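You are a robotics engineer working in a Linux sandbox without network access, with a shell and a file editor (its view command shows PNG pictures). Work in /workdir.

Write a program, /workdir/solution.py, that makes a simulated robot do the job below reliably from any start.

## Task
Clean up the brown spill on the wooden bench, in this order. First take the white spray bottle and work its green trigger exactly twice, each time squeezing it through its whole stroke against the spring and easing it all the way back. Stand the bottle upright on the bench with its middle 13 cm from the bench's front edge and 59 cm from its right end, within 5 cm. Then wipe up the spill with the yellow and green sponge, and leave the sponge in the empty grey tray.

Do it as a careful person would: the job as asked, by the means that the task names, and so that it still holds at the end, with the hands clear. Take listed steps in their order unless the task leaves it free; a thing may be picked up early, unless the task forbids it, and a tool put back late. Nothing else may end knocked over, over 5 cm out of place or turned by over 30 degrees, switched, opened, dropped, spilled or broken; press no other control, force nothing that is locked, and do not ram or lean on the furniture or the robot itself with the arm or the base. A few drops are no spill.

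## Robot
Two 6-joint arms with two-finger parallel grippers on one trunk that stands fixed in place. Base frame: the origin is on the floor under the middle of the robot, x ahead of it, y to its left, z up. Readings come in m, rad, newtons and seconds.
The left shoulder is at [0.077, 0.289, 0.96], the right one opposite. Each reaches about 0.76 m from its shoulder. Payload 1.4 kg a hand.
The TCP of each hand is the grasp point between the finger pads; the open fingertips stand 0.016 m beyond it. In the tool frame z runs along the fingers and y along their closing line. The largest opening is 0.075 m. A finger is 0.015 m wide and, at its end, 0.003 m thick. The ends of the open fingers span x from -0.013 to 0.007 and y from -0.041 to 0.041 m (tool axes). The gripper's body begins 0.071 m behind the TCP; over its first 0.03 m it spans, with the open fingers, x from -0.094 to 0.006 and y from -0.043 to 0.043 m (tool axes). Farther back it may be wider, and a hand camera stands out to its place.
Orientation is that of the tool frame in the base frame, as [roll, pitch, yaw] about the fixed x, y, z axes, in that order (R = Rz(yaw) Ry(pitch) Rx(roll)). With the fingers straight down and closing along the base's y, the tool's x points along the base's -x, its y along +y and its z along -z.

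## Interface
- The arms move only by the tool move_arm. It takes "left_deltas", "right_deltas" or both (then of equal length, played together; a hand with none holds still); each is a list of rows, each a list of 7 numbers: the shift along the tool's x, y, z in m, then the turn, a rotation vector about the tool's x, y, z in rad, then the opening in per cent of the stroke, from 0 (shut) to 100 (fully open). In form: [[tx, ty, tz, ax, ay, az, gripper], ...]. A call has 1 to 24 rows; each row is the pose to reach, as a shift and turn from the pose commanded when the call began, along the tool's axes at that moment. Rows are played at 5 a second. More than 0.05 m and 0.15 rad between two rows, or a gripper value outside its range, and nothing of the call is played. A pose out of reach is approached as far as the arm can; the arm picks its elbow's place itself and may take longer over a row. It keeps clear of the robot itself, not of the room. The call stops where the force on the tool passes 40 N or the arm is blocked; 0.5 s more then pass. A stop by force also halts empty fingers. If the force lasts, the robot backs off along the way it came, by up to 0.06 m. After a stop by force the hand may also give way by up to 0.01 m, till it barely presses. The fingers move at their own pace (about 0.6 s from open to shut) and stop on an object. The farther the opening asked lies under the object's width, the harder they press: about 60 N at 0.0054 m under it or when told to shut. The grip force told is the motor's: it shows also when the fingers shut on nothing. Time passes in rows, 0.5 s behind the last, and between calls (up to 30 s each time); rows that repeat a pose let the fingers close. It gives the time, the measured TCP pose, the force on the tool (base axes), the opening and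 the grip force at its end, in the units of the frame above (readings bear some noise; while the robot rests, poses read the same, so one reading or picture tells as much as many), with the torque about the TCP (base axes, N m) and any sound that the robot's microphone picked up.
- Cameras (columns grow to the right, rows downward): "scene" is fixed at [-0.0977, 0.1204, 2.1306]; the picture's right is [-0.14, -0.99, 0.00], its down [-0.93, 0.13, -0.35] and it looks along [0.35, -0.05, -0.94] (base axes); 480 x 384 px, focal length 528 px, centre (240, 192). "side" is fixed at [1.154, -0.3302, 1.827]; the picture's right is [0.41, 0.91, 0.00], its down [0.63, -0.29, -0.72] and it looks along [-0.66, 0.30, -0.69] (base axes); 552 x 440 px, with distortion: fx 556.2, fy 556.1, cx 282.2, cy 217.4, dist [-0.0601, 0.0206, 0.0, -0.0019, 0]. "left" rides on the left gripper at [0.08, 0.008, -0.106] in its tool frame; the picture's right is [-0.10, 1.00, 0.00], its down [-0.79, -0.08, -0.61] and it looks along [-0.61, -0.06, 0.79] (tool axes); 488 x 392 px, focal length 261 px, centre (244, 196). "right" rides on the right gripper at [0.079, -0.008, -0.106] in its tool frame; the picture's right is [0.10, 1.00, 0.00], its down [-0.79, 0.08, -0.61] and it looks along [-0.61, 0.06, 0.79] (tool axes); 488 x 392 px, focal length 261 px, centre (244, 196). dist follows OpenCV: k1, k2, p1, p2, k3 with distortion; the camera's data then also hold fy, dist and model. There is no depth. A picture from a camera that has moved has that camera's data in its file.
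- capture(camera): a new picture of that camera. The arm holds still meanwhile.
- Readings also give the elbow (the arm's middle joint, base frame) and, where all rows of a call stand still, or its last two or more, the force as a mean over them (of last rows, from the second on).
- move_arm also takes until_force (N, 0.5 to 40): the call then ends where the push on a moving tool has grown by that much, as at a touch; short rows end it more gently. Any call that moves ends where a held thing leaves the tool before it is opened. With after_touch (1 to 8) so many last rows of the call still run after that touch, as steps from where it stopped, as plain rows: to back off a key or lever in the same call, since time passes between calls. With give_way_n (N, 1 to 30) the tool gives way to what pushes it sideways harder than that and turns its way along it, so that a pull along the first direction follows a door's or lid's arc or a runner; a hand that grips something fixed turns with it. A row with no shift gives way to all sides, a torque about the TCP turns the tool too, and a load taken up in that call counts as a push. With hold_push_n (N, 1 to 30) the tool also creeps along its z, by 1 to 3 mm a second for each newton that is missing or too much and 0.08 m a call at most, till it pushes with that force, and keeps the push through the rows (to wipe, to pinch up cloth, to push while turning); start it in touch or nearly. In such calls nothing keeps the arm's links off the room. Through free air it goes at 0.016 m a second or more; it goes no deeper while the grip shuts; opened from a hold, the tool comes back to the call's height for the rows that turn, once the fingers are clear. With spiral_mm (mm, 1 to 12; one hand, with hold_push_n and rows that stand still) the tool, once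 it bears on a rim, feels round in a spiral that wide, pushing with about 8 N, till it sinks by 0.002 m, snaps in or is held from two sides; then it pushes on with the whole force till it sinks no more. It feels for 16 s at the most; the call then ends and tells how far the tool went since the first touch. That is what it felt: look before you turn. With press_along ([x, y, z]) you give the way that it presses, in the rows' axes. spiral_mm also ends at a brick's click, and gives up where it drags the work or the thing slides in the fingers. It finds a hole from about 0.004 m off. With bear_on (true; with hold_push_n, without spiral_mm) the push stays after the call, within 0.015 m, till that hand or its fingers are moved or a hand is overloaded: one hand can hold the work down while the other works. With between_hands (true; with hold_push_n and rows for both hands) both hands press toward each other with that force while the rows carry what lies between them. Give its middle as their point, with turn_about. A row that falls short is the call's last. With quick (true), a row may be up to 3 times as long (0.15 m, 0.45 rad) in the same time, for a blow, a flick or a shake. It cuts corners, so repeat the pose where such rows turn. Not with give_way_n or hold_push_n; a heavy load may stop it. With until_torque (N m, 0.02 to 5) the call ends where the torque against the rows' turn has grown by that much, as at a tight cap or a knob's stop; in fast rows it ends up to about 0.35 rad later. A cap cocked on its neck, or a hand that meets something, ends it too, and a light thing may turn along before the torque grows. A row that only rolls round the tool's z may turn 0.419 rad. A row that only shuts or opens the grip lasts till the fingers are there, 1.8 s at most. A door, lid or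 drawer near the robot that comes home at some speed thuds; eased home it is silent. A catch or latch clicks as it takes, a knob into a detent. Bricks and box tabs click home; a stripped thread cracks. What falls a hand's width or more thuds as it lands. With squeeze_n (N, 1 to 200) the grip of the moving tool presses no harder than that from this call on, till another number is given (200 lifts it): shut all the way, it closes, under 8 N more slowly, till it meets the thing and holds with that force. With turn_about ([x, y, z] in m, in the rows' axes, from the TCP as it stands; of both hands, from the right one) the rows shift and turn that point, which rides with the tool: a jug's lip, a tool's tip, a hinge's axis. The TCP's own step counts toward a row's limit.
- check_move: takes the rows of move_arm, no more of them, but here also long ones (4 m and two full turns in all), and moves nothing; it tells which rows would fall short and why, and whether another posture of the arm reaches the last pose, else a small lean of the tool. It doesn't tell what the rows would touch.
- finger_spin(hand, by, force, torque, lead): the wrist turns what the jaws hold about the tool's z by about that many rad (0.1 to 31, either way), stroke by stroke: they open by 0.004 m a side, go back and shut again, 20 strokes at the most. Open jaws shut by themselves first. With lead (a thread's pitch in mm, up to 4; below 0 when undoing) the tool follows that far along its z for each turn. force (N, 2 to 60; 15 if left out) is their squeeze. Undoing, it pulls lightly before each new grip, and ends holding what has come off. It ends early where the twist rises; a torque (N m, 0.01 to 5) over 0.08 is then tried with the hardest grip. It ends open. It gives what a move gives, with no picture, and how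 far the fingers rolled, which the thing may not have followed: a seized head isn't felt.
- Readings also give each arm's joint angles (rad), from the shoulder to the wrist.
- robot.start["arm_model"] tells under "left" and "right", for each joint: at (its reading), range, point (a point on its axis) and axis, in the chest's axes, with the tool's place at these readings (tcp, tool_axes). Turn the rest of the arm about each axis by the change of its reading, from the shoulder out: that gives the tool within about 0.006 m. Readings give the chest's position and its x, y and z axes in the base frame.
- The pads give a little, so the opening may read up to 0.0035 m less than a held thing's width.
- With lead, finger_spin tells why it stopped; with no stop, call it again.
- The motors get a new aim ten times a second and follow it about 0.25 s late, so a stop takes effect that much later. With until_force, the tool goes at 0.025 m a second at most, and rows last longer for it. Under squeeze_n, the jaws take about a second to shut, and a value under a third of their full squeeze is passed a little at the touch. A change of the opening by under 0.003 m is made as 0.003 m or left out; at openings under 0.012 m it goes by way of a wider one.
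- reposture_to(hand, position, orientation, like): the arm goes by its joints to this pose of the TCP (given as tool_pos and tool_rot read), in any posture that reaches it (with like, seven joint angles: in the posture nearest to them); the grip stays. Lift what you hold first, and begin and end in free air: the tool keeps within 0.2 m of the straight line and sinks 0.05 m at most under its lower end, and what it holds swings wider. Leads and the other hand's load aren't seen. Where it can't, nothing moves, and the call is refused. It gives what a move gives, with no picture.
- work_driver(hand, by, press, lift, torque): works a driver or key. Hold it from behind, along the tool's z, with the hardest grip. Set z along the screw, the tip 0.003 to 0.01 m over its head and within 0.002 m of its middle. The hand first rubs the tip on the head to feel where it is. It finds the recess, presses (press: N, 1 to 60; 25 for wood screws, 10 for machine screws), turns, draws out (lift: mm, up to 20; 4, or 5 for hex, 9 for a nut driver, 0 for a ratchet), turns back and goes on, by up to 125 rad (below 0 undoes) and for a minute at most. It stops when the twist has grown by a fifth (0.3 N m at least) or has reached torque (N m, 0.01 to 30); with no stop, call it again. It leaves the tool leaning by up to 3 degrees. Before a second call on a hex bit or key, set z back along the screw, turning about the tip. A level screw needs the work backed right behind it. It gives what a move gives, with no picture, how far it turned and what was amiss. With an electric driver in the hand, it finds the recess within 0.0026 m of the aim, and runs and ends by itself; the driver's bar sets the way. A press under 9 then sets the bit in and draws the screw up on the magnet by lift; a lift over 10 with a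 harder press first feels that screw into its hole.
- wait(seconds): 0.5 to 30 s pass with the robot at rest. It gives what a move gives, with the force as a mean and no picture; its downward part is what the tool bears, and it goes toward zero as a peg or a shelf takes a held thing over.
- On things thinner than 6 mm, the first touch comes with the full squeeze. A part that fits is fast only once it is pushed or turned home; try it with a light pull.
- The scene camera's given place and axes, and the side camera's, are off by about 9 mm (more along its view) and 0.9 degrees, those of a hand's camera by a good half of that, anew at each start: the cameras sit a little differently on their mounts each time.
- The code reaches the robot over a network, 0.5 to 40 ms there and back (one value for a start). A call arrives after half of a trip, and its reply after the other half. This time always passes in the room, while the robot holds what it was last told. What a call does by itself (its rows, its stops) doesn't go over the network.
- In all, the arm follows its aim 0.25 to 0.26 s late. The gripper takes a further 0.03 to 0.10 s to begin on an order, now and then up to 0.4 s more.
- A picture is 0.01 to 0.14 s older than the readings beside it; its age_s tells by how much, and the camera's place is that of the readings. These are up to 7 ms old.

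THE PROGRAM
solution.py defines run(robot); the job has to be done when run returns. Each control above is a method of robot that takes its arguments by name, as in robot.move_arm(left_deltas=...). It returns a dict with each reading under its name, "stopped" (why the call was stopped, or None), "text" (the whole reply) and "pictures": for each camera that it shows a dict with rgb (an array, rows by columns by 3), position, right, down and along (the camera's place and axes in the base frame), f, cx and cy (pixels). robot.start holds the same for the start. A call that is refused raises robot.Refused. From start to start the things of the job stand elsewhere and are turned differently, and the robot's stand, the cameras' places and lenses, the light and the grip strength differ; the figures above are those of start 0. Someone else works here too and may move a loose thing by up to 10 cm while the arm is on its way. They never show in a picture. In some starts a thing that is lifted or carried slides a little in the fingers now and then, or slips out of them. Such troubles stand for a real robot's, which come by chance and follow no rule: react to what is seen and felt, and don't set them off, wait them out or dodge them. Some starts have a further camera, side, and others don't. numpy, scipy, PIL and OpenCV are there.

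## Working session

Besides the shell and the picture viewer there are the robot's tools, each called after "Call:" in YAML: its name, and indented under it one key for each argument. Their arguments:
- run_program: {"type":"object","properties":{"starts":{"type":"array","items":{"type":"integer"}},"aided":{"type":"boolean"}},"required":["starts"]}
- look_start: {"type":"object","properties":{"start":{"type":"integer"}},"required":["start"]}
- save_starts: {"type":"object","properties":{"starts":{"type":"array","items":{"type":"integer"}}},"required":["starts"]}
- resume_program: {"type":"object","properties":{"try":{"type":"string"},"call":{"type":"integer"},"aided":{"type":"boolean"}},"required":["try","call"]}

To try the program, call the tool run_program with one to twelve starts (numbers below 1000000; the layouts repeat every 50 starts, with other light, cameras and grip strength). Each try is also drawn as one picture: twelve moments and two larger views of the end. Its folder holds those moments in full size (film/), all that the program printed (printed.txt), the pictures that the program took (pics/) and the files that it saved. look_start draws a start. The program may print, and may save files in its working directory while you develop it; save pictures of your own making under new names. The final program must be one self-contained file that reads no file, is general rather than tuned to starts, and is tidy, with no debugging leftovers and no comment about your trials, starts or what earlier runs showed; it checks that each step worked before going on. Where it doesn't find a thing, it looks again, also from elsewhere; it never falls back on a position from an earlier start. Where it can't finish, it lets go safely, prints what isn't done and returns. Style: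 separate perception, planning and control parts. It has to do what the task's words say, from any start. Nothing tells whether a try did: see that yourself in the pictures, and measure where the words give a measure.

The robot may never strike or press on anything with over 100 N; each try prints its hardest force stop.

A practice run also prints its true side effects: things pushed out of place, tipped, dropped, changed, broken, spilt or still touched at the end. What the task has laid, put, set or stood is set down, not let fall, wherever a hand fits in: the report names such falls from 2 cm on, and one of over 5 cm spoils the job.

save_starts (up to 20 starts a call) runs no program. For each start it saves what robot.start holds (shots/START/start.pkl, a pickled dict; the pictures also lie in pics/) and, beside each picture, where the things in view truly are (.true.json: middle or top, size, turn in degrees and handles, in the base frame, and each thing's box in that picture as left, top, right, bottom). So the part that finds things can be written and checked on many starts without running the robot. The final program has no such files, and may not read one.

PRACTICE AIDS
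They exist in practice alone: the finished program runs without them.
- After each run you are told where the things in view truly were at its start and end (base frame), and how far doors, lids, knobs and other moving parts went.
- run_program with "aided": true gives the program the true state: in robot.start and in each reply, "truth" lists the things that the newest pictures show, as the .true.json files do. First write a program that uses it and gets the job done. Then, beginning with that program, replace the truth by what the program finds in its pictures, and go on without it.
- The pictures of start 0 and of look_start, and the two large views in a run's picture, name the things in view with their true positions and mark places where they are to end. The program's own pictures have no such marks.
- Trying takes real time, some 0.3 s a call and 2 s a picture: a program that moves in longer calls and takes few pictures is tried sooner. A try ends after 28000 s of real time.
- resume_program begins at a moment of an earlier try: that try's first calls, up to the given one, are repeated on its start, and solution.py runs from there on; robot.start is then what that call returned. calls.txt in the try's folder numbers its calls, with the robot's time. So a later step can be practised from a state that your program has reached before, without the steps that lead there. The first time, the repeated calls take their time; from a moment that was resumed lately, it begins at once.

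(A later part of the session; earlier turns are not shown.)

```bash
cd /workdir && cat src/a_head.py && cat src/b_see.py
```

```text
"""Clean up a spill: spray twice, stand the bottle aside, wipe, and put the sponge in the tray.

The right hand holds the bottle by its head while the left hand pinches the trigger against the
collar. The left hand then wipes. Things are located by fitting their shapes to the pictures of
the hand cameras, always once more from close by before they are touched.

Parts: geometry, perception, planning, control, the job.
"""

import collections
import contextlib
import itertools
from dataclasses import dataclass
from functools import cached_property

import cv2
import numpy as np
from scipy.spatial.transform import Rotation

BENCH_Z = 0.72
GOAL_FROM_FRONT = 0.13
GOAL_FROM_RIGHT = 0.59
STROKES = 2
MAX_OPENING = 0.075
EMPTY = 0.004       # fingers that shut further than this hold nothing
UP = np.array([0.0, 0.0, 1.0])
rad = np.radians


class Trouble(Exception):
    """A step cannot be finished."""


class Setback(Trouble):
    """A step went wrong in a way that a new attempt can mend."""


class Shortfall(Setback):
    """A hand did not get all the way to its goal."""


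# ======================================================================================
# Geometry
# ======================================================================================


def norm(vector):
    return float(np.linalg.norm(vector))


def wrap(angle, period=2 * np.pi):
    return (angle + period / 2) % period - period / 2


def along(heading):
    """The level unit vector with this heading."""
    return np.array([np.cos(heading), np.sin(heading), 0.0])


def heading_of(vector):
    return float(np.arctan2(vector[1], vector[0]))


def on_bench(point, height=0.0):
    return np.array([point[0], point[1], BENCH_Z + height])


def turn(rotation_vector):
    return cv2.Rodrigues(np.asarray(rotation_vector, float))[0]


def turn_vector(matrix):
    return Rotation.from_matrix(matrix).as_rotvec()


@dataclass(frozen=True, eq=False)
class Pose:
    """A place and an orientation; the columns of R are the frame's axes."""

    p: np.ndarray
    R: np.ndarray

    @staticmethod
    def upright(point, heading):
        """A thing that stands at this point with its x axis along the heading."""
        return Pose(np.asarray(point, float), turn(heading * UP))

    @staticmethod
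    def tool(point, heading, dip):
        """A hand whose fingers point along the heading, dip below level and close level."""
        z = along(heading) * np.cos(dip) - UP * np.sin(dip)
        y = along(heading + np.pi / 2)
        return Pose(np.asarray(point, float), np.column_stack([np.cross(y, z), y, z]))

    def __matmul__(self, other):
        return Pose(self.p + self.R @ other.p, self.R @ other.R)

    def inverse(self):
        return Pose(-self.R.T @ self.p, self.R.T)

    def apply(self, points):
        return np.asarray(points) @ self.R.T + self.p

    def shifted(self, shift):
        return Pose(self.p + shift, self.R)

    def backed(self, distance):
        """Drawn back along its own z axis."""
        return self.shifted(-distance * self.R[:, 2])

    def towards(self, other, share):
        swing = turn(share * turn_vector(other.R @ self.R.T))
        return Pose(self.p + share * (other.p - self.p), swing @ self.R)

    def gap(self, other):
        """Distance and angle to another pose."""
        return norm(other.p - self.p), norm(turn_vector(other.R @ self.R.T))

    @property
    def heading(self):
        return heading_of(self.R[:, 0])

    @property
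    def lean(self):
        return float(np.arccos(np.clip(self.R[2, 2], -1, 1)))


ORIGIN = Pose(np.zeros(3), np.eye(3))


# ======================================================================================
# Perception
# ======================================================================================

# ---- Pictures ----


def ramp(values, low, high):
    return np.clip((values - low) / (high - low), 0, 1).astype(np.float32)


def blur(image, sigma):
    return cv2.GaussianBlur(image, (0, 0), sigma)


def close_gaps(mask):
    return cv2.morphologyEx(mask, cv2.MORPH_CLOSE, np.ones((5, 5), np.uint8))


def blobs(mask, least_area):
    """The connected patches of a mask as arrays of (column, row), the largest first."""
    _, labels, stats, _ = cv2.connectedComponentsWithStats(mask.astype(np.uint8))
    areas = stats[:, cv2.CC_STAT_AREA]
    keep = [i for i in np.argsort(-areas) if i > 0 and areas[i] >= least_area]
    return [np.argwhere(labels == i)[:, ::-1] for i in keep]


def fill_hull(image, pixels, value):
    corners = np.round(np.clip(pixels, -20000, 20000) * 16).astype(np.int32)
    cv2.fillConvexPoly(image, cv2.convexHull(corners), value, cv2.LINE_8, 4)


def camera_pose(picture):
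    axes = np.column_stack([picture["right"], picture["down"], picture["along"]])
    return Pose(np.array(picture["position"], float), Rotation.from_matrix(axes).as_matrix())


def true_colours(rgb, gains):
    """Without the camera's cast; overexposed wood gets back the red that its warmth suggests."""
    red, green, blue = cv2.split(np.float32(rgb) * np.float32(gains))
    warmth = (green + 8) / (blue + 8)
    share = ramp(np.float32(rgb[..., 0]), 240, 252) * ramp(warmth, 1.75, 1.55)
    return cv2.merge([red + share * np.maximum(green * np.sqrt(warmth) - red, 0), green, blue])


class View:
    """A picture with the pose of its camera, whose axes are right, down and along."""

    def __init__(self, picture, pose, gains=1.0):
        self.rgb = true_colours(np.asarray(picture["rgb"]), gains)
        self.pose = pose
        self.focal = float(picture["f"])
        self.centre = np.array([picture["cx"], picture["cy"]]) - 0.5
        self.clear = np.ones(self.rgb.shape[:2], np.float32)

    def project(self, points):
        local = (np.asarray(points) - self.pose.p) @ self.pose.R
        return local[..., :2] / np.maximum(local[..., 2:], 0.01) * self.focal + self.centre

    def ray(self, pixel):
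        return self.pose.R @ np.append((pixel - self.centre) / self.focal, 1.0)

    def at_height(self, pixel, z):
        """Where this pixel's ray meets a level plane, or None."""
        ray = self.ray(pixel)
        reach = (z - self.pose.p[2]) / ray[2]
        return self.pose.p + reach * ray if 0.03 < reach < 1.0 else None

    def pixels_per_metre(self, point):
        return self.focal / max((point - self.pose.p) @ self.pose.R[:, 2], 0.03)

    def hide(self, corners):
        """Disregard what lies behind a convex body."""
        fill_hull(self.clear, self.project(corners), 0.0)

    def hide_beyond(self, point, direction):
        """Disregard what is seen past an edge that has the bench on its right."""
        normal = np.cross(direction, point - self.pose.p) @ self.pose.R
        rows, columns = np.indices(self.clear.shape)
        offset = normal[2] * self.focal - normal[:2] @ self.centre
        self.clear *= normal[0] * columns + normal[1] * rows + offset < 0

    @cached_property
    def chroma(self):
        """log(red / green) and log(green / blue): colour without brightness."""
        red, green, blue = cv2.split(np.log(blur(self.rgb, 0.7) + 8))
        return red - green, green - blue

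    @cached_property
    def warmth(self):
        return self.chroma[0] + self.chroma[1]

    @cached_property
    def brightness(self):
        """Relative to the bench's wood."""
        level = blur(self.rgb[..., 1], 0.7)
        wood = level[(self.warmth > 0.22) & (self.warmth < 0.5) & (level > 70)]
        return level / (np.median(wood) if len(wood) > 500 else 170.0)

    @cached_property
    def green(self):
        """The share of each pixel that is green: at a rim, relative to the green beside it."""
        red, green, blue = cv2.split(blur(self.rgb, 0.5))
        sure = (green - np.maximum(red, blue)) / (green + 20) > 0.14
        excess = green - (red + blue) / 2
        beside = cv2.dilate(excess * sure, np.ones((5, 5), np.uint8))
        rim = ramp(excess / np.maximum(beside, 1), 0.2, 0.8) * (beside > 0)
        return np.maximum(rim, cv2.erode(np.uint8(sure), np.ones((3, 3), np.uint8)))

    @cached_property
    def yellow(self):
        redder, less_blue = self.chroma
        return ramp(less_blue - redder, 0.30, 0.50) * ramp(redder, -0.2, -0.1)

    @cached_property
    def foam(self):
        """Either of the sponge's colours; its green pales where it is seen at a slant."""
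        red, green, blue = cv2.split(blur(self.rgb, 1.5))
        pale_green = ramp((green - np.maximum(red, blue)) / (green + 20), 0.05, 0.09)
        return close_gaps(np.maximum.reduce([self.green, pale_green, self.yellow]))

    @cached_property
    def white(self):
        return ramp(np.abs(self.chroma).sum(0), 0.26, 0.18) * ramp(self.brightness, 0.3, 0.45)

    @cached_property
    def grey(self):
        return ramp(np.abs(self.chroma).sum(0), 0.24, 0.15) * ramp(self.brightness, 1.2, 1.0)


class TopView:
    """A level patch seen from straight above: rows run along its x, columns along its y."""

    def __init__(self, view, centre, half_size, cell=0.002, heading=0.0):
        self.cell = cell
        x, y = np.meshgrid(*(np.arange(-half, half, cell) for half in half_size), indexing="ij")
        self.points = Pose.upright(centre, heading).apply(np.dstack([x, y, 0 * x]))
        self.pixels = view.project(self.points).astype(np.float32)
        self.seen = self.sample(view.clear) > 0.99

    def sample(self, image):
        return cv2.remap(image, self.pixels, None, cv2.INTER_LINEAR)

    def places(self, cells):
        return self.points[cells[:, 1], cells[:, 0]]

    def mean_beside(self, values, rows, columns):
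        """For each cell, the mean in a box at these offsets from it; NaN if mostly unseen."""
        reach = np.abs([rows, columns]).max()
        box = np.zeros((2 * reach + 1,) * 2, np.float32)
        box[reach + rows[0]:reach + rows[1], reach + columns[0]:reach + columns[1]] = 1
        total, count = (cv2.filter2D(np.float32(image), -1, box, borderType=cv2.BORDER_CONSTANT)
                        for image in (values * self.seen, self.seen))
        return np.where(count > 0.45 * box.sum(), total / np.maximum(count, 1), np.nan)


# ---- Shapes: convex parts that are coloured, or plain and only hide what is behind them ----


@dataclass
class Part:
    corners: np.ndarray
    coloured: bool

    def far_to_near(self, _eye):
        return [self]


@dataclass
class Split:
    """Two groups of parts with a plane between them, which settles which hides the other."""

    normal: tuple
    offset: float
    behind: object
    ahead: object

    def far_to_near(self, eye):
        order = (self.behind, self.ahead)
        far, near = order if eye @ self.normal > self.offset else order[::-1]
        return far.far_to_near(eye) + near.far_to_near(eye)


@dataclass
class Shape:
    parts: object
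    centre: tuple
    radius: float


def slab(profile, width, coloured):
    """A profile in x and z, drawn out along y."""
    corners = [(x, y, z) for x, z in profile for y in (-width / 2, width / 2)]
    return Part(np.array(corners), coloured)


def rounded(length, width, radius, z):
    """The outline of a level rectangle with round corners."""
    angles = np.repeat(np.arange(4) * np.pi / 2, 5) + np.tile(np.linspace(0, np.pi / 2, 5), 4)
    quarters = np.repeat([(1, 1), (-1, 1), (-1, -1), (1, -1)], 5, axis=0)
    outline = quarters * (length / 2 - radius, width / 2 - radius)
    outline += radius * np.column_stack([np.cos(angles), np.sin(angles)])
    return np.column_stack([outline, np.full(len(outline), z)])


def block(length, width, radius, bottom, top, coloured):
    return Part(np.vstack([rounded(length, width, radius, z) for z in (bottom, top)]), coloured)


def cylinder(radius, bottom, top, coloured):
    return block(2 * radius, 2 * radius, radius, bottom, top, coloured)


def bottle_shape():
    """The bottle from its shoulder up, green parts coloured. Origin: its foot; x: the nozzle."""
    x_axis, z_axis = (1, 0, 0), (0, 0, 1)
    shoulder = np.vstack([rounded(0.07, 0.04, 0.02, 0.14), rounded(0.03, 0.03, 0.015, 0.18)])
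    neck = Split(z_axis, 0.18, Part(shoulder, False), cylinder(0.0155, 0.18, 0.2056, False))
    cap = Split(z_axis, 0.2235, cylinder(0.0163, 0.2056, 0.2235, True),
                cylinder(0.010, 0.2235, 0.237, True))
    trigger = Split(
        z_axis, 0.22,
        slab([(0.0408, 0.22), (0.0478, 0.22), (0.044, 0.1997), (0.0398, 0.1997)], 0.012, True),
        slab([(0.040, 0.246), (0.0334, 0.244), (0.0408, 0.22), (0.0478, 0.22)], 0.012, True))
    under_head = Split(x_axis, 0.03, Split(z_axis, 0.2056, neck, cap), trigger)
    head = slab([(-0.018, 0.235), (0.005, 0.236), (0.046, 0.2476), (0.046, 0.27), (-0.018, 0.27)],
                0.025, False)
    tail = slab([(-0.018, 0.235), (-0.018, 0.27), (-0.026, 0.268), (-0.033, 0.26),
                 (-0.044, 0.228), (-0.039, 0.224)], 0.025, False)
    nozzle = slab([(0.046, 0.251), (0.059, 0.251), (0.059, 0.266), (0.046, 0.266)], 0.015, True)
    middle = Split((-0.28, 0, 1), 0.2346, under_head, head)
    parts = Split(x_axis, 0.046, Split(x_axis, -0.018, tail, middle), nozzle)
    return Shape(parts, (0.012, 0, 0.228), 0.075)


BOTTLE = bottle_shape()
BOTTLE_MIDDLE = np.array([0.005, 0.0, 0.135])
COLLAR = np.array([0.0, 0.0, 0.216])
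SPONGE_SIZE = np.array([0.09, 0.06, 0.032])
SPONGE = Shape(block(0.09, 0.06, 0.008, 0.0, 0.032, True), (0, 0, 0.016), 0.085)
TRAY_SIZE = np.array([0.15, 0.11, 0.045])
TRAY = Shape(Part(np.vstack([rounded(0.136, 0.096, 0.008, 0.0), rounded(0.15, 0.11, 0.008, 0.042),
                             rounded(0.15, 0.11, 0.008, 0.045)]), True), (0, 0, 0.022), 0.135)


# ---- Fitting a shape to a colour mask ----


class Fitter:
    """Compares a shape with a mask, in a square cut-out around a place."""

    FINE = 3

    def __init__(self, view, mask, shape, place, size=110):
        self.view, self.shape = view, shape
        span = 2 * shape.radius * view.pixels_per_metre(place)
        self.size = int(min(size, span))
        self.zoom = self.size / span
        self.corner = view.project(place) - span / 2
        self.metres_per_cell = 2 * shape.radius / self.size
        self.mask = self.cut(mask)
        self.clear = (self.cut(view.clear) > 0.99).astype(np.float32)

    def cut(self, image):
        shift = -self.corner * self.zoom
        matrix = np.array([[self.zoom, 0, shift[0]], [0, self.zoom, shift[1]]])
        return cv2.warpAffine(blur(image, 0.35 / self.zoom), matrix, (self.size, self.size))

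    def draw(self, pose, coloured=True):
        canvas = np.zeros((self.size * self.FINE,) * 2, np.uint8)
        for part in self.shape.parts.far_to_near(pose.inverse().apply(self.view.pose.p)):
            cells = (self.view.project(pose.apply(part.corners)) - self.corner) * self.zoom
            fill_hull(canvas, (cells + 0.5) * self.FINE - 0.5, 255 * (part.coloured == coloured))
        small = cv2.resize(canvas, (self.size, self.size), interpolation=cv2.INTER_AREA)
        return small * self.clear / 255
< truncated lines 406-458 >
...tter, pose):
    """Whether a fit of the green parts is upright and has white where the bottle is white."""
    plain = fitter.draw(pose, coloured=False)
    return pose.lean < rad(15) and (plain * fitter.cut(fitter.view.white)).sum() > 0.6 * plain.sum()


def track_bottle(view, guess, spread=NEAR):
    """The bottle near where it is expected, or None."""
    fitter = Fitter(view, view.green, BOTTLE, guess.apply(BOTTLE.centre), size=140)
    found = fitter.best_fit([guess], spread, (10, 8) + COARSE_TO_FINE + (1,))
    good = found.overlap > 0.6 and found.evidence > 0.6e-4
    return found if good and is_standing_bottle(fitter, found.pose) else None


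def catch_bottle(view, guess):
    """The bottle within some centimetres of where it is expected, or None."""
    collar, guesses = guess.apply(COLLAR), [guess]
    for blob in blobs(view.green * view.clear > 0.5, 30)[:4]:
        ray = view.ray(blob.mean(0))
        shift = view.pose.p + ray / norm(ray) * norm(collar - view.pose.p) - collar
        if norm(shift) < 0.06:
            guesses.append(guess.shifted(shift))
    return best_of(track_bottle(view, pose, ROUGH) for pose in guesses)


def find_bottle(view):
    """The standing bottle anywhere in the picture, or None."""
    sightings = []
    for blob in blobs(view.green * view.clear > 0.5, 15)[:10]:
        collar = view.at_height(blob.mean(0), BENCH_Z + COLLAR[2])
        if collar is None or len(blob) > (0.06 * view.pixels_per_metre(collar)) ** 2:
            continue
        fitter = Fitter(view, view.green, BOTTLE, collar, size=64)
        target = blur(fitter.mask * fitter.clear, 2)
        guesses = [Pose.upright(on_bench(collar), rad(h)) for h in range(0, 360, 15)]
        guesses.sort(key=lambda pose: np.square(target - blur(fitter.draw(pose), 2)).sum())
        for guess in guesses[:5]:
            found = fitter.best_fit([guess], ROUGH, (4, 3, 2, 2, 1.5, 1, 1))
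            if found.overlap > 0.5 and is_standing_bottle(fitter, found.pose):
                sightings.append(found)
    if not sightings:
        return None
    best = track_bottle(view, max(sightings, key=lambda found: found.evidence).pose)
    return best if best and best.evidence > 3.5e-4 else None


def fit_flat_thing(view, mask, shape, places):
    """The best fit of a thing that lies on the bench at one of these places, or None."""
    def rough_fit(place):
        fitter = Fitter(view, mask, shape, on_bench(place, shape.centre[2]), size=70)
        guesses = [Pose.upright(on_bench(place), heading) for heading in rad([-60, 0, 60])]
        found = fitter.best_fit(guesses, ROUGH, (5, 5, 4, 3, 2, 2, 1))
        return found if found.evidence > 0.2 * shape.radius ** 2 else None

    rough = best_of(map(rough_fit, places))
    if rough is None:
        return None
    guesses = [Pose.upright(on_bench(rough.pose.p), rough.pose.heading + swing)
               for swing in rad([0, 90])]
    fitter = Fitter(view, mask, shape, guesses[0].apply(shape.centre))
    return fitter.best_fit(guesses, ROUGH, COARSE_TO_FINE)


def fit_leaning_sponge(view, flat):
    """The best fit of a sponge with one edge up on the tray's rim, where a flat fit has it."""
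    middle = view.at_height(view.project(flat.apply(SPONGE.centre)), BENCH_Z + 0.04)
    if middle is None:
        return None
    leans = rad([(0, 30, 0), (0, -30, 0), (30, 0, 0), (-30, 0, 0)])
    guesses = [Pose.upright(middle, flat.heading + swing) @ Pose(ORIGIN.p, turn(lean))
               for swing, lean in itertools.product(rad([0, 90]), leans)]
    return Fitter(view, view.foam, SPONGE, middle).best_fit(
        [guess.backed(SPONGE.centre[2]) for guess in guesses], LEANING, COARSE_TO_FINE)


def mostly_in_picture(view, shape, pose):
    pixels = view.project(pose.apply(shape.parts.corners))
    return np.all((pixels >= 0) & (pixels < view.clear.shape[::-1]), axis=1).mean() > 0.7


def hide_near_walls(view, tray):
    """Disregard the walls between the camera and the tray's inside, but not foam before them."""
    eye = tray.inverse().apply(view.pose.p)
    corners = TRAY.parts.corners * (1, 1, 1.15)
    foam = view.clear * (view.foam > 0.5)
    for axis, half in enumerate(TRAY_SIZE[:2] / 2):
        if abs(eye[axis]) > half:
            view.hide(tray.apply(corners[corners[:, axis] * np.sign(eye[axis]) > half - 0.016]))
    view.clear = np.maximum(view.clear, foam)


def tray_mask(view, front_x):
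    """What is grey; the sponge is disregarded, and so is the floor, which is grey as well."""
    view.clear *= cv2.dilate(view.foam, np.ones((9, 9), np.uint8)) < 0.5
    view.hide_beyond(on_bench((front_x + 0.015, 0)), (0, 1, 0))
    return close_gaps(view.grey)


def find_sponge(view, front_x, tray):
    """The sponge on the bench, in the tray or on its rim, or None."""
    hide_near_walls(view, tray)
    places = []
    for blob in blobs(view.foam * view.clear > 0.5, 150)[:6]:
        place = view.at_height(blob.mean(0), BENCH_Z + SPONGE_SIZE[2] / 2)
        if place is not None and -0.03 < place[0] - front_x < 0.36:
            if 0.002 < len(blob) / view.pixels_per_metre(place) ** 2 < 0.016:
                places.append(place)
    found = fit_flat_thing(view, view.foam, SPONGE, places)
    if found is None:
        return None
    if found.overlap < 0.97 and norm((found.pose.p - tray.p)[:2]) < 0.09:
        found = best_of([found, fit_leaning_sponge(view, found.pose)])
    plausible = found.overlap > 0.8 and -0.035 < found.pose.p[2] - BENCH_Z < 0.065
    return found if plausible and mostly_in_picture(view, SPONGE, found.pose) else None


def find_tray(view, front_x):
    """The tray, empty or with the sponge in it, or None."""
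    top = TopView(view, (front_x + 0.16, 0.1, BENCH_Z + 0.025), (0.2, 0.7), cell=0.005)
    grey = top.sample(view.grey + 0.5 * view.foam) * top.seen * (top.points[..., 0] > front_x)
    contrast = blur(grey, 6) - blur(grey, 18)
    peaks = (contrast == cv2.dilate(contrast, np.ones((15, 15), np.uint8))) & (contrast > 0.25)
    peaks &= top.points[..., 0] < front_x + 0.3
    places = top.points[peaks][np.argsort(-contrast[peaks])][:5]
    found = fit_flat_thing(view, tray_mask(view, front_x), TRAY, places)
    if found is None or found.overlap < 0.88 or not mostly_in_picture(view, TRAY, found.pose):
        return None
    return found if abs(found.pose.p[2] - BENCH_Z) < 0.035 and found.pose.lean < rad(12) else None


def track_flat_thing(view, mask, shape, guess):
    """A thing near where it is expected to lie, or None."""
    fitter = Fitter(view, mask, shape, guess.apply(shape.centre))
    found = fitter.best_fit([guess], FLAT, COARSE_TO_FINE)
    distance, angle = found.pose.gap(guess)
    return found if found.overlap > 0.85 and distance < 0.03 and angle < rad(12) else None


def track_sponge(view, guess, tray):
    hide_near_walls(view, tray)
    return track_flat_thing(view, view.foam, SPONGE, guess)


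def sponge_clings(view, tool, tray):
    """Whether the sponge hangs at the fingers of a hand that has just risen from it."""
    hide_near_walls(view, tray)
    guesses = [Pose.upright(tool.p - drop * UP, heading_of(tool.R[:, 2])) for drop in (0.04, 0.08)]
    fitter = Fitter(view, view.foam, SPONGE, tool.p - 0.04 * UP)
    found = fitter.best_fit(guesses, LEANING, (8, 8) + COARSE_TO_FINE)
    return found.overlap > 0.8 and tool.p[2] - found.pose.apply(SPONGE.centre)[2] < 0.045


def track_tray(view, guess, front_x):
    return track_flat_thing(view, tray_mask(view, front_x), TRAY, guess)


def find_stain(view, centre, half_size):
    """The points of a patch of the bench that are browner than its wood, and the share seen."""
    top = TopView(view, on_bench(centre), half_size)
    warmth, redder = top.sample(view.warmth), top.sample(view.chroma[0])
    colourful = cv2.dilate(view.foam, np.ones((7, 7), np.uint8))
    bare = top.seen & (top.sample(colourful) < 0.5) & (top.sample(view.brightness) > 0.55)
    wood = bare & (warmth > 0.18)
    if wood.sum() < 200:
        return [], 0.0
    brown = (bare & (warmth > np.percentile(warmth[wood], 35) + 0.17)
             & (redder > np.percentile(redder[wood], 35) + 0.06))
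    return [top.places(blob) for blob in blobs(brown, 5)], float(top.seen.mean())


def find_spill(view, centre, half_size):
    """The points of the whole spill within a patch, or None."""
    patches, _ = find_stain(view, centre, half_size)
    return patches[0] if patches and len(patches[0]) > 300 else None


def find_corner(view, centre, half_size):
    """The front right corner of the bench within a patch, or None."""
    best, corner = 1.0, None
    for skew in rad(np.arange(-9, 10, 3)):
        top = TopView(view, on_bench(centre), half_size, heading=skew)
        level = top.sample(view.brightness)
        warm = top.seen & (top.sample(view.warmth) > 0.12)
        if warm.sum() < 500:
            return None
        wood = ramp(level / np.percentile(level[warm], 85), 0.55, 0.8) * warm
        front = top.mean_beside(wood, (0, 5), (0, 25)) - top.mean_beside(wood, (-5, 0), (0, 25))
        end = top.mean_beside(wood, (0, 25), (0, 5)) - top.mean_beside(wood, (0, 25), (-5, 0))
        inside = top.mean_beside(wood, (0, 35), (0, 35))
        score = np.where((np.minimum(front, end) > 0.55) & (inside > 0.75), front + end, 0)
        if score.max() > best:
            best, corner = score.max(), top.points.reshape(-1, 3)[score.argmax()]
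    return corner


# ---- The hand cameras, calibrated against their own fingers and the room's edges ----

FINGERTIP = np.array([0.0057, 0.0393, 0.016])
FINGER = np.array([(0.008, -0.002, 0.018), (0.008, 0.005, 0.018), (-0.004, -0.002, 0.018),
                   (0.007, 0.024, -0.04), (0.007, 0.028, -0.06), (0.007, -0.002, -0.06),
                   (-0.05, -0.002, -0.04), (-0.08, -0.002, -0.06)])
PALM = np.array([(x, y, z) for x in (0.008, -0.09) for y in (-0.07, 0.07) for z in (-0.057, -0.1)])


def finger_corners(opening):
    """The corners of both fingers in the tool frame."""
    finger = FINGER + (0, opening / 2, 0)
    return finger, finger * (1, -1, 1)


def find_fingertip(level, expected):
    """The end of a dark finger that comes from below, to a fraction of a pixel, or None."""
    zoom = 4
    left, top = np.round(expected - (40, 32)).astype(int)
    window = cv2.resize(level[top:top + 76, left:left + 80], None, fx=zoom, fy=zoom)
    dark = np.percentile(window[-8 * zoom:], 12)
    fingers = [blob for blob in blobs(window < 1.45 * dark, 1000)
               if blob[:, 1].max() == len(window) - 1]
    if not fingers:
        return None
    core = np.zeros_like(window)
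    core[fingers[0][:, 1], fingers[0][:, 0]] = 1
    column, row = fingers[0][0]
    if row < 6 * zoom:
        return None
    light = np.median(window[row - 5 * zoom:row - 3 * zoom, column])
    rows, columns = np.nonzero(cv2.dilate(core, np.ones((11, 11))) * (window < (dark + light) / 2))
    end = rows.min()
    width = np.count_nonzero(rows == end + 10 * zoom) / zoom
    if light < 1.7 * dark or not 9 < width < 21:
        return None
    middle = columns[rows < end + 4 * zoom].mean() + 0.5
    return np.array([left + middle / zoom, top + end / zoom]) - 0.5


def find_straight_edges(view):
    """For each straight edge, the normal of its plane through the camera, and its length."""
    grey = np.uint8(255 * np.sqrt(np.clip(view.rgb.mean(2) / 255, 0, 1)))
    lines = cv2.createLineSegmentDetector().detect(grey)[0]
    clear = cv2.erode(view.clear, np.ones((9, 9), np.uint8))
    for first, last in [] if lines is None else lines.reshape(-1, 2, 2):
        column, row = ((first + last) / 2).astype(int)
        if norm(last - first) > 15 and clear[row, column]:
            normal = np.cross(view.ray(first), view.ray(last))
            yield normal / norm(normal), min(norm(last - first), 120)


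def misalignment(view):
    """The small turn that squares a view with the room, and its weight (3 x 3), or None.

    The plane of an edge that runs along an axis of the room has its normal square to that axis.
    """
    edges = list(find_straight_edges(view))
    if len(edges) < 10:
        return None
    normals, lengths = (np.array(column) for column in zip(*edges))
    grid = Rotation.from_rotvec(rad(list(itertools.product(np.arange(-9, 10, 1.5), repeat=3))))
    misfit = np.abs(grid.as_matrix() @ normals.T).min(1)
    votes = np.exp(-np.square(misfit / rad(1.2))) @ lengths
    swing = grid[np.argmax(votes * np.exp(-np.square(grid.magnitude() / rad(20))))].as_matrix()
    for scale in rad([1.5, 1.2, 1.0, 0.8, 0.6, 0.6]):
        turned = normals @ swing.T
        axes = np.eye(3)[np.abs(turned).argmin(1)]
        errors, slopes = (turned * axes).sum(1), np.cross(turned, axes)
        weighted = slopes.T * lengths / (1 + np.square(errors / scale)) ** 2
        support = weighted @ slopes
        swing = turn(-np.linalg.solve(support + np.eye(3), weighted @ errors)) @ swing
    if np.linalg.eigvalsh(support)[0] < 40:
        return None
    return turn_vector(swing), np.linalg.inv(np.eye(3) + 50 * np.linalg.inv(support))


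class HandCamera:
    """Learns its true place on the hand and its colour cast."""

    LESSONS = 5

    def __init__(self, picture, tool):
        self.given_mount = self.mount = tool.inverse() @ camera_pose(picture)
        self.brightest = np.zeros(picture["rgb"].shape[:2], np.float32)
        self.greys = []
        self.gains = np.ones(3)

    def calibrate(self, picture):
        """Learn from the first pictures with open, empty fingers, and on until they are found."""
        if len(self.greys) < self.LESSONS or self.mount is self.given_mount:
            view = View(picture, self.given_mount)
            palm = view.rgb[-65:-10, 150:330].mean((0, 1))
            self.greys.append(palm / palm.mean())
            self.gains = 1 / np.mean(self.greys, axis=0)
            self.mount = self.find_mount(view) or self.given_mount

    def find_mount(self, view):
        """Place the camera by the fingertips; over several pictures only the fingers stay dark."""
        self.brightest = np.maximum(self.brightest, view.rgb.max(2))
        tips = np.array([FINGERTIP, FINGERTIP * (1, -1, 1)])
        pixels = [find_fingertip(self.brightest, pixel) for pixel in view.project(tips)]
        if any(pixel is None for pixel in pixels):
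            return None
        rays = [view.ray(pixel) / norm(view.ray(pixel)) for pixel in pixels]
        across = [np.eye(3) - np.outer(ray, ray) for ray in rays]
        place = np.linalg.solve(sum(across), sum(a @ tip for a, tip in zip(across, tips)))
        miss = norm(across[0] @ (tips[0] - place))
        plausible = miss < 0.0012 and norm(place - self.given_mount.p) < 0.025
        return Pose(place, self.given_mount.R) if plausible else None

    def view(self, picture, tool, opening):
        view = View(picture, tool @ self.mount, self.gains)
        for corners in (*finger_corners(opening), PALM):
            view.hide(tool.apply(corners))
        return view
```

```bash
cd /workdir && sed -n 274,332p src/b_see.py; cat src/c_plan.py
```

```text
        small = cv2.resize(canvas, (self.size, self.size), interpolation=cv2.INTER_AREA)
        return small * self.clear / 255

    def refine(self, guess, spread, blurs):
        """The best pose near the guess; spread is its uncertainty (3 shifts, 3 turns)."""
        pivot = guess.apply(self.shape.centre)

        def moved(change):
            swing = turn(change[3:])
            return Pose(pivot + change[:3] + swing @ (guess.p - pivot), swing @ guess.R)

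        steps = self.metres_per_cell * np.repeat([0.7, 1.5 / self.shape.radius], 3)
        prior = 1 / np.square(spread)
        change = np.zeros(6)
        for sigma in blurs:
            def drawn(offset):
                return blur(self.draw(moved(change + offset)), sigma).ravel()

            error = blur(self.mask * self.clear, sigma).ravel() - drawn(0)
            slopes = np.array([(drawn(e) - drawn(-e)) / (2 * e.sum()) for e in np.diag(steps)])
            weighted = slopes * 0.2 * sigma / (1 + (error / 0.3) ** 2)
            change += np.linalg.solve(weighted @ slopes.T + np.diag(prior),
                                      weighted @ error - prior * change)
        return moved(change)

    def judge(self, pose):
        drawn = self.draw(pose)
        rim = cv2.dilate(drawn, np.ones((7, 7), np.uint8)) * self.clear
        shared = np.minimum(drawn, self.mask).sum()
        overlap = shared / max(np.maximum(drawn, self.mask * rim).sum(), 1.0)
        return Sighting(pose, overlap, (2 * shared - drawn.sum()) * self.metres_per_cell ** 2)

    def best_fit(self, guesses, spread, blurs):
        return best_of(self.judge(self.refine(guess, spread, blurs)) for guess in guesses)


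@dataclass
class Sighting:
    pose: Pose
    overlap: float      # of shape and mask, 0 to 1
    evidence: float     # area that agrees less area that does not, in square metres


def best_of(sightings):
    return max(filter(None, sightings), key=lambda found: found.overlap, default=None)


COARSE_TO_FINE = (6, 6, 4, 4, 3, 2, 2, 1.5, 1, 1)
ROUGH = (0.03, 0.03, 0.015, rad(4), rad(4), rad(25))
NEAR = (0.012, 0.012, 0.008, rad(4), rad(4), rad(8))
FLAT = (0.012, 0.012, 0.004, rad(1), rad(1), rad(8))
LEANING = (0.03, 0.03, 0.015, rad(20), rad(20), rad(25))


def is_standing_bottle(fitter, pose):
    """Whether a fit of the green parts is upright and has white where the bottle is white."""
    plain = fitter.draw(pose, coloured=False)
    return pose.lean < rad(15) and (plain * fitter.cut(fitter.view.white)).sum() > 0.6 * plain.sum()

# ======================================================================================
# Planning
# ======================================================================================

JOINT_STIFFNESS = np.array([80.0, 80.0, 80.0, 10.0, 10.0, 10.0])    # N m per rad
OFFSET_SPREAD = rad([2.0, 2.0, 3.0, 4.0, 3.0, 3.0])
POSITION_SPREAD = 0.002
WRIST_LENGTH = 0.185
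CAMERA_PLACE = np.array([0.08, 0.0, -0.106])


class Kinematics:
    """One arm's chain of six joints."""

    def __init__(self, model, chest):
        self.joints = [i for i, axis in enumerate(model["axis"]) if norm(axis) > 0.5]
        self.at = np.array(model["at"])[self.joints]
        self.limits = np.array(model["range"])[self.joints].T
        self.points = chest.apply(np.array(model["point"])[self.joints])
        axes = np.array(model["axis"])[self.joints] @ chest.R.T
        self.axes = axes / np.linalg.norm(axes, axis=1, keepdims=True)
        tool_axes = Rotation.from_matrix(np.array(model["tool_axes"]).T).as_matrix()
        self.tool = chest @ Pose(np.array(model["tcp"]), tool_axes)
        self.offsets, self.evidence = np.zeros(6), []
        self.ready = np.array([0.0, 0.4, 1.5, 0.5, np.pi / 2, 0.0])

    def forward(self, angles):
        """The tool's true pose and the Jacobian (shift rows, then turn rows)."""
        return self.as_read(angles + self.offsets)

    def as_read(self, angles):
        """The same, as the robot reckons it from its motors."""
        chain, points, axes = ORIGIN, [], []
        for point, axis, change in zip(self.points, self.axes, angles - self.at):
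            points.append(chain.apply(point))
            axes.append(chain.R @ axis)
            swing = turn(axis * change)
            chain = chain @ Pose(point - swing @ point, swing)
        tool = chain @ self.tool
        return tool, np.hstack([np.cross(axes, tool.p - np.array(points)), axes]).T

    def learn(self, angles, error, weight):
        """Fit the joints' offsets to all turns that have been seen between reading and truth."""
        self.evidence.append((self.as_read(angles)[1][3:], error, weight))
        shifts = self.as_read(self.at)[1][:3] / POSITION_SPREAD
        prior = rad(0.7) ** 2 * (shifts.T @ shifts + np.diag(OFFSET_SPREAD ** -2))
        offsets = self.offsets
        for scale in rad([6, 4, 2, 1.5, 1.5, 1.5]):
            normal, pull = prior, np.zeros(6)
            for axes, error, weight in self.evidence:
                weighted = axes.T @ weight / (1 + (norm(error - axes @ offsets) / scale) ** 2) ** 2
                normal, pull = normal + weighted @ axes, pull + weighted @ error
            offsets = np.linalg.solve(normal, pull)
        self.offsets = offsets

    def solve(self, pose, start=None):
        """Joint angles that reach the pose, or None."""
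        angles = self.ready if start is None else start
        weights = np.repeat([1.0, 0.2], 3)
        for _ in range(30):
            tool, jacobian = self.forward(angles)
            error = weights * np.append(pose.p - tool.p, turn_vector(pose.R @ tool.R.T))
            if norm(error) < 1e-4:
                return angles
            jacobian = weights[:, None] * jacobian
            step = jacobian.T @ np.linalg.solve(jacobian @ jacobian.T + 5e-5 * np.eye(6), error)
            angles = np.clip(angles + step * min(1, 0.6 / np.abs(step).max()), *self.limits)
        return None

    def path(self, start, goal, shares):
        """Joint angles along the straight line, or evenly between both ends if that is barred."""
        path, first = [start], self.forward(start)[0]
        for share in shares:
            path.append(self.solve(first.towards(goal, share), path[-1]))
            if path[-1] is None:
                last = self.solve(goal)
                if last is None:
                    raise Shortfall(f"the hand cannot reach {np.round(goal.p, 2)}")
                return [start + part * (last - start) for part in shares]
        return path[1:]

    def heading_to(self, point):
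        return heading_of(point - self.points[0])

    def braced(self, angles, load):
        """The angles to command so that the soft joints come to these under a downward load."""
        return angles + load * self.forward(angles)[1][2] / JOINT_STIFFNESS

    def sag(self, pose, load):
        """How far the tool gives way under a downward load."""
        angles = self.solve(pose)
        return 0.0 if angles is None else self.forward(self.braced(angles, load))[0].gap(pose)[0]

    def meets_body(self, angles):
        """Whether the wrist or the camera would come too near the shoulder or the trunk."""
        tool = self.as_read(angles)[0]
        wrist = tool.backed(WRIST_LENGTH).p - self.points[1]
        camera = tool.apply(CAMERA_PLACE) - self.points[1]
        return wrist[0] < 0.04 or norm(camera) < 0.11 or (camera[0] < 0.12 and camera[2] < -0.085)

    def room(self, pose, load=0.0):
        """How far the joints stay from their limits at this pose (rad); below 0: out of reach."""
        angles = self.solve(pose)
        if angles is None or self.meets_body(angles):
            return -1.0
        both = np.array([angles, self.braced(angles, load)])
        stretched = np.array([0, 0, 0.25, 0, 0.2, 0])
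        return float(np.minimum(both - self.limits[0] - stretched, self.limits[1] - both).min())


def lookout(target, heading, dip, distance, elevation=rad(15)):
    """The hand's pose that has the target before its camera, this far off the fingers' line."""
    offset = CAMERA_PLACE + distance * np.array([-np.sin(elevation), 0, np.cos(elevation)])
    return Pose.tool(target, heading, dip) @ Pose(-offset, np.eye(3))


def within_reach(arm, poses):
    return (pose for pose in poses if arm.room(pose) > 0.05)


def corner_lookouts(arm, corner):
    """Close views of a corner; steep ones along the bench's end depend least on the height."""
    choices = itertools.product(rad([-30, -45, -60]), rad(np.arange(40, 75, 5)))
    choices = sorted(choices, key=lambda choice: -np.sin(choice[0]) / np.tan(choice[1] - rad(12)))
    target = corner + (0.01, 0.015, 0)
    return within_reach(arm, (lookout(target, *choice, 0.23, rad(12)) for choice in choices))


def bottle_lookouts(arm, site):
    """Views from high up, over the part of the bench that the right hand can reach."""
    for distance, shift in itertools.product((0.33, 0.42), (-0.13, -0.28, 0.02)):
        target = on_bench((site.front + 0.12, site.spill[1] + shift), COLLAR[2])
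        yield from within_reach(arm, (lookout(target, rad(heading), rad(55), distance)
                                      for heading in (20, 55, -15)))


def spill_lookouts(arm, places):
    """Views of places on the bench from higher than the bottle's top."""
    choices = itertools.product(rad([0, 25, -25]), places)
    return within_reach(arm, (lookout(place, arm.heading_to(place) + swing, rad(65), 0.42)
                              for swing, place in choices))


def bottle_close_ups(arm, bottle):
    """Close views from above the bottle's top, those that show it from its side first."""
    def awkwardness(choice):
        heading, dip = choice
        hidden = max(0.65 - abs(np.sin(heading - bottle.heading)), 0)
        return 10 * hidden + abs(heading - rad(20)) + 3 * (rad(45) - dip)

    choices = itertools.product(rad(np.arange(-40, 81, 15)), rad([45, 35]))
    target = on_bench(bottle.p, 0.24)
    return within_reach(arm, (lookout(target, *choice, 0.22)
                              for choice in sorted(choices, key=awkwardness)))


@dataclass
class Site:
    """The places that stay put."""

    front: float
    right_end: float
    spill: np.ndarray

    @property
    def goal(self):
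        return on_bench((self.front + GOAL_FROM_FRONT, self.right_end + GOAL_FROM_RIGHT))

    def spraying(self, holder):
        """The bottle aimed at the spill, crosswise before the arms so that both reach it."""
        heading = holder.heading_to(self.spill - (0.05, 0.17, 0)) + rad(58)
        return Pose.upright(self.spill - 0.18 * along(heading), heading)


def nearest_in_reach(arm, poses):
    """The first of these poses that leaves the arm room, or else the one that leaves it most."""
    return next(within_reach(arm, poses), None) or max(poses, key=arm.room)


def standing_off(arm, tool, *distances):
    """The hand drawn back level by the first distance in reach, and tilted if that helps."""
    back = -along(heading_of(tool.R[:, 2]))
    choices = itertools.product(distances, rad([0, 8, -8, 16, -16, 24, -24]))
    return nearest_in_reach(arm, [Pose(tool.p + distance * back, tool.R @ turn((0, tilt, 0)))
                                  for distance, tilt in choices])


def raised(arm, tool, height):
    """The hand at this height over the bench, and turned as far as the reach demands."""
    inward = np.sign(wrap(arm.heading_to(tool.p) - heading_of(tool.R[:, 2]))) * UP
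    choices = itertools.product(rad([0, 15, 30]), rad([0, 10, -10, -20, -30]))
    return nearest_in_reach(arm, [Pose(on_bench(tool.p, height),
                                       turn(swing * inward) @ tool.R @ turn((0, tilt, 0)))
                                  for swing, tilt in choices])


def aside(arm, tool):
    """The hand moved to the left and up, on its way between the trigger and its own side."""
    return standing_off(arm, tool.shifted((0, 0.1, 0.05)), 0.0, -0.02, -0.04)


def pause_in_carry(arm, tool):
    """Pose and load for a halt over this pose, at which the bottle stands on the bench.

    An arm that rests far below its command counts as blocked, so where it would sag too much the
    bench bears part of the weight.
    """
    sag = arm.sag(tool, BOTTLE_WEIGHT)
    if sag < MOST_SAG:
        return tool.shifted(0.015 * UP), BOTTLE_WEIGHT
    return tool, BOTTLE_WEIGHT * MOST_SAG / sag


@dataclass(frozen=True, eq=False)
class Grip:
    """A way to take hold of the bottle."""

    tool: Pose          # in the bottle's frame
    opening: float      # on the way in
    width: float        # once shut
    risk: float = 0.0   # of lifting the bottle so

    def on(self, bottle):
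        return Pose(bottle.apply(self.tool.p), turn(bottle.heading * UP) @ self.tool.R)

    def strain(self, arm, bottle):
        """Small where the arm has room to close in and lift, endless where it has none."""
        tool = self.on(bottle)
        if abs(heading_of(tool.R[:, 2])) > rad(110):
            return np.inf
        room = min(arm.room(tool), arm.room(tool.shifted(CARRY_HEIGHT * UP), BOTTLE_WEIGHT))
        if room < 0.04:
            return np.inf
        ready = standing_off(arm, tool, STANDOFF)
        way_in = min(arm.room(ready), arm.room(raised(arm, ready, OVER_BOTTLE)))
        return 0.04 / room if way_in > 0.05 else np.inf


def head_grip(heading, dip, ahead):
    return Grip(Pose.tool((ahead, 0, 0.252), rad(heading), rad(dip)), MAX_OPENING, 0.024, 1.0)


def neck_grip(heading):
    """From the side, narrow enough to pass between neck and trigger.

    Fingers that lose the bottle's weight spring up, and from here they would knock its head.
    """
    return Grip(Pose.tool((0, 0, 0.189), rad(heading), rad(10)), 0.053, 0.031, 6.0)


BOTTLE_WEIGHT = 7.5
MOST_SAG = 0.05
CARRY_HEIGHT = 0.035
OVER_BOTTLE = 0.33
STANDOFF = 0.075
SPRAY_GRIP = head_grip(0, 40, 0.0)
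GRIPS = (SPRAY_GRIP, head_grip(0, 25, 0.0), head_grip(180, 40, 0.01), head_grip(180, 25, 0.01),
         neck_grip(90), neck_grip(-90))
PINCH = Grip(Pose.tool((0.016, 0.006, 0.199), rad(-90), rad(-5)), MAX_OPENING, 0.052)


HEADINGS = rad(np.arange(0, 360, 10))


def stands_at(middle):
    """The bottle with its middle at this place, at each of the headings."""
    return [Pose.upright(middle - BOTTLE_MIDDLE[0] * along(heading), heading)
            for heading in HEADINGS]


def with_margin(strains):
    """The strains over all headings, allowing for the bottle to end up turned a little."""
    near = np.mean([np.roll(strains, shift, -1) for shift in (-1, 0, 1)], axis=0)
    return near + sum(0.3 * np.isinf(np.roll(strains, shift, -1)) for shift in (-2, 2))


class TurnPlanner:
    """Finds the fewest and safest regrips that lead to the grip for spraying.

    The bottle is turned where it stands, or else carried to a spot where the arm has more room.
    """

    REGRIP_COST = 2.0

    def __init__(self, arm, spot):
        self.arm, self.spot = arm, spot

    def best_stands(self, middle, carrying=np.inf):
        """For each grip: the cost of going on from its best stand at this place, and that stand."""
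        stands = stands_at(middle)
        strain = np.array([[grip.strain(self.arm, stand) for stand in stands] for grip in GRIPS])
        retaking = with_margin(strain)
        onward = retaking[GRIPS.index(SPRAY_GRIP)]
        for _ in range(2):
            held = np.minimum((strain + onward).min(1), carrying)
            onward = np.minimum(onward, (retaking + self.REGRIP_COST + held[:, None]).min(0))
        return {grip: (costs.min(), stands[costs.argmin()])
                for grip, costs in zip(GRIPS, strain + onward)}

    @cached_property
    def carried(self):
        return {grip: (cost + grip.risk, stand)
                for grip, (cost, stand) in self.best_stands(self.spot).items()}

    def next_step(self, bottle, grips):
        """Which of these grips to take now, and where to stand the bottle (None: spray)."""
        if SPRAY_GRIP in grips and np.isfinite(SPRAY_GRIP.strain(self.arm, bottle)):
            return SPRAY_GRIP, None
        turned = self.best_stands(on_bench(bottle.apply(BOTTLE_MIDDLE)),
                                  [self.carried[grip][0] for grip in GRIPS])
        best = {grip: min(turned[grip], self.carried[grip], key=lambda way: way[0])
                for grip in grips}
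        grip = cheapest(grips, lambda grip: grip.strain(self.arm, bottle) + best[grip][0])
        return grip, best[grip][1]


def cheapest(grips, cost):
    costs = [cost(grip) for grip in grips]
    if not np.isfinite(costs).any():
        raise Trouble("the bottle is out of reach")
    return grips[np.argmin(costs)]


def safest_grip(arm, bottle, grips):
    return cheapest(grips, lambda grip: grip.strain(arm, bottle) + grip.risk)


def easiest_stand(arm, grip, middle):
    """The bottle with its middle at this place, turned as suits the arm."""
    stands = stands_at(middle)
    return stands[with_margin([grip.strain(arm, stand) for stand in stands]).argmin()]


SPONGE_DIP = rad(60)
SPONGE_GRIP = np.array([-0.008, 0.0, 0.025])
SPONGE_SQUEEZE = 10.0
SPONGE_WELL_HELD = 0.034    # its least width under that squeeze
WIPING_PUSH = 5.0
TRAY_FLOOR = 0.004
HOVER = 0.025
OVER_RIM = 0.06


def sponge_tool(arm, sponge, load=0.0):
    """The hand's pose on the sponge, as steep as the reach allows; None if out of reach."""
    for dip in SPONGE_DIP - rad(np.arange(0, 16, 3)):
        tool = sponge @ Pose.tool(SPONGE_GRIP, 0.0, dip)
        if min(arm.room(tool, load), arm.room(tool.shifted(OVER_RIM * UP))) > 0.03:
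            return tool
    return None


def bench_lookouts(arm, place):
    """Views of the bench from high up, round about this place."""
    views = (((0, 0, 0), 62), ((-0.08, 0, 0), 72), ((0, -0.15, 0), 62), ((0, 0.15, 0), 62))
    for swing, (shift, dip) in itertools.product(rad([0, -25, 25]), views):
        target = on_bench(place) + shift
        pose = lookout(target, arm.heading_to(target) + swing, rad(dip), 0.40)
        yield from within_reach(arm, [pose])


def close_ups(arm, target):
    """Views of a place on the bench, the steepest first."""
    choices = itertools.product(rad([66, 58, 50, 42]), arm.heading_to(target) + rad([0, -25, 25]))
    return within_reach(arm, (lookout(target, heading, dip, 0.27) for dip, heading in choices))


def leans(sponge):
    return sponge.lean > rad(12)


def sponge_to_hand(sponge, heading):
    """A level stand-in for the sponge, with its x axis toward this heading rather than against it.

    One that leans on the tray is taken by its upper end, so that the fingers stay over the rim.
    """
    place = sponge.p
    if leans(sponge):
        place = on_bench(sponge.apply((0.05 * sponge.R[2, 0], 0, SPONGE.centre[2])), TRAY_SIZE[2])
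    return Pose.upright(place, heading + wrap(sponge.heading - heading, np.pi))


def sponge_approach(arm, sponge):
    """The heading at which to take the sponge: away from the arm, unless that is out of reach."""
    away = sponge_to_hand(sponge, arm.heading_to(sponge.p)).heading
    return away if sponge_tool(arm, sponge_to_hand(sponge, away)) else away + np.pi


def wiping_path(arm, stain, remains):
    """Poses of the sponge that sweep to and fro over the stain, shifted toward its remains."""
    middle = stain.mean(0)
    frame = Pose.upright(middle, arm.heading_to(middle))
    ahead, across, _ = np.abs(frame.inverse().apply(stain)).max(0)
    ahead, across = np.clip(ahead - 0.015, 0.02, 0.028), np.clip(across + 0.03, 0.055, 0.07)
    frame = frame.shifted(np.clip(remains.mean(0) - middle, -0.015, 0.015))
    lanes = ahead * np.array([-1, -1, -1, 0, 0, 1, 1, 1, 0, -1, 0])
    return [Pose(frame.apply((x, (-1) ** i * across, 0)), frame.R) for i, x in enumerate(lanes)]


def beside_spill(arm, site):
    """A pose of the sponge that leaves the view of the spill free."""
    place = site.spill + (-0.03, 0.125, 0)
    return Pose.upright(place, arm.heading_to(place))


def steps_into_tray(crosswise):
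    """Poses of the sponge from over the rim down to its place, relative to that place.

    Crosswise it barely fits, so there its near end goes in first and is drawn to the near wall.
    """
    if not crosswise:
        return [ORIGIN.shifted(OVER_RIM * UP), ORIGIN]
    rim, tilted = TRAY_SIZE[2] - TRAY_FLOOR, turn((0, -rad(20), 0))
    return [Pose((rim + 0.035) * UP, tilted), Pose(rim * UP, tilted),
            Pose(np.array([-0.02, 0.0, rim]), tilted), ORIGIN.shifted((-0.014, 0.0, 0.0))]


def way_into_tray(arm, tray):
    """The hand's poses that lay the sponge in the tray, turned so as to leave it most room."""
    outline = np.vstack([rounded(0.09, 0.06, 0.008, 0), rounded(0.04, 0.09, 0.004, 0)])

    def clearance(heading):
        turned = Pose.upright(ORIGIN.p, heading - tray.heading).apply(outline)
        return (TRAY_SIZE / 2 - np.abs(turned).max(0))[:2].min()

    headings = arm.heading_to(tray.p) + rad(np.arange(-75, 76, 3))
    for heading in sorted(headings, key=clearance, reverse=True):
        place = Pose.upright(tray.p + TRAY_FLOOR * UP, heading)
        steps = steps_into_tray(crosswise=abs(np.cos(heading - tray.heading)) < 0.7)
        tools = [sponge_tool(arm, place @ step) for step in steps]
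        if all(tools):
            return tools
    raise Trouble("the tray is out of reach")


def lies_in_tray(sponge, tray):
    """Whether a sighting shows the sponge between the tray's walls and flat on its floor."""
    inside = np.all(np.abs(tray.inverse().apply(sponge.pose.p)) < (0.045, 0.035, 0.027))
    return inside and not leans(sponge.pose) and sponge.overlap > 0.95
```

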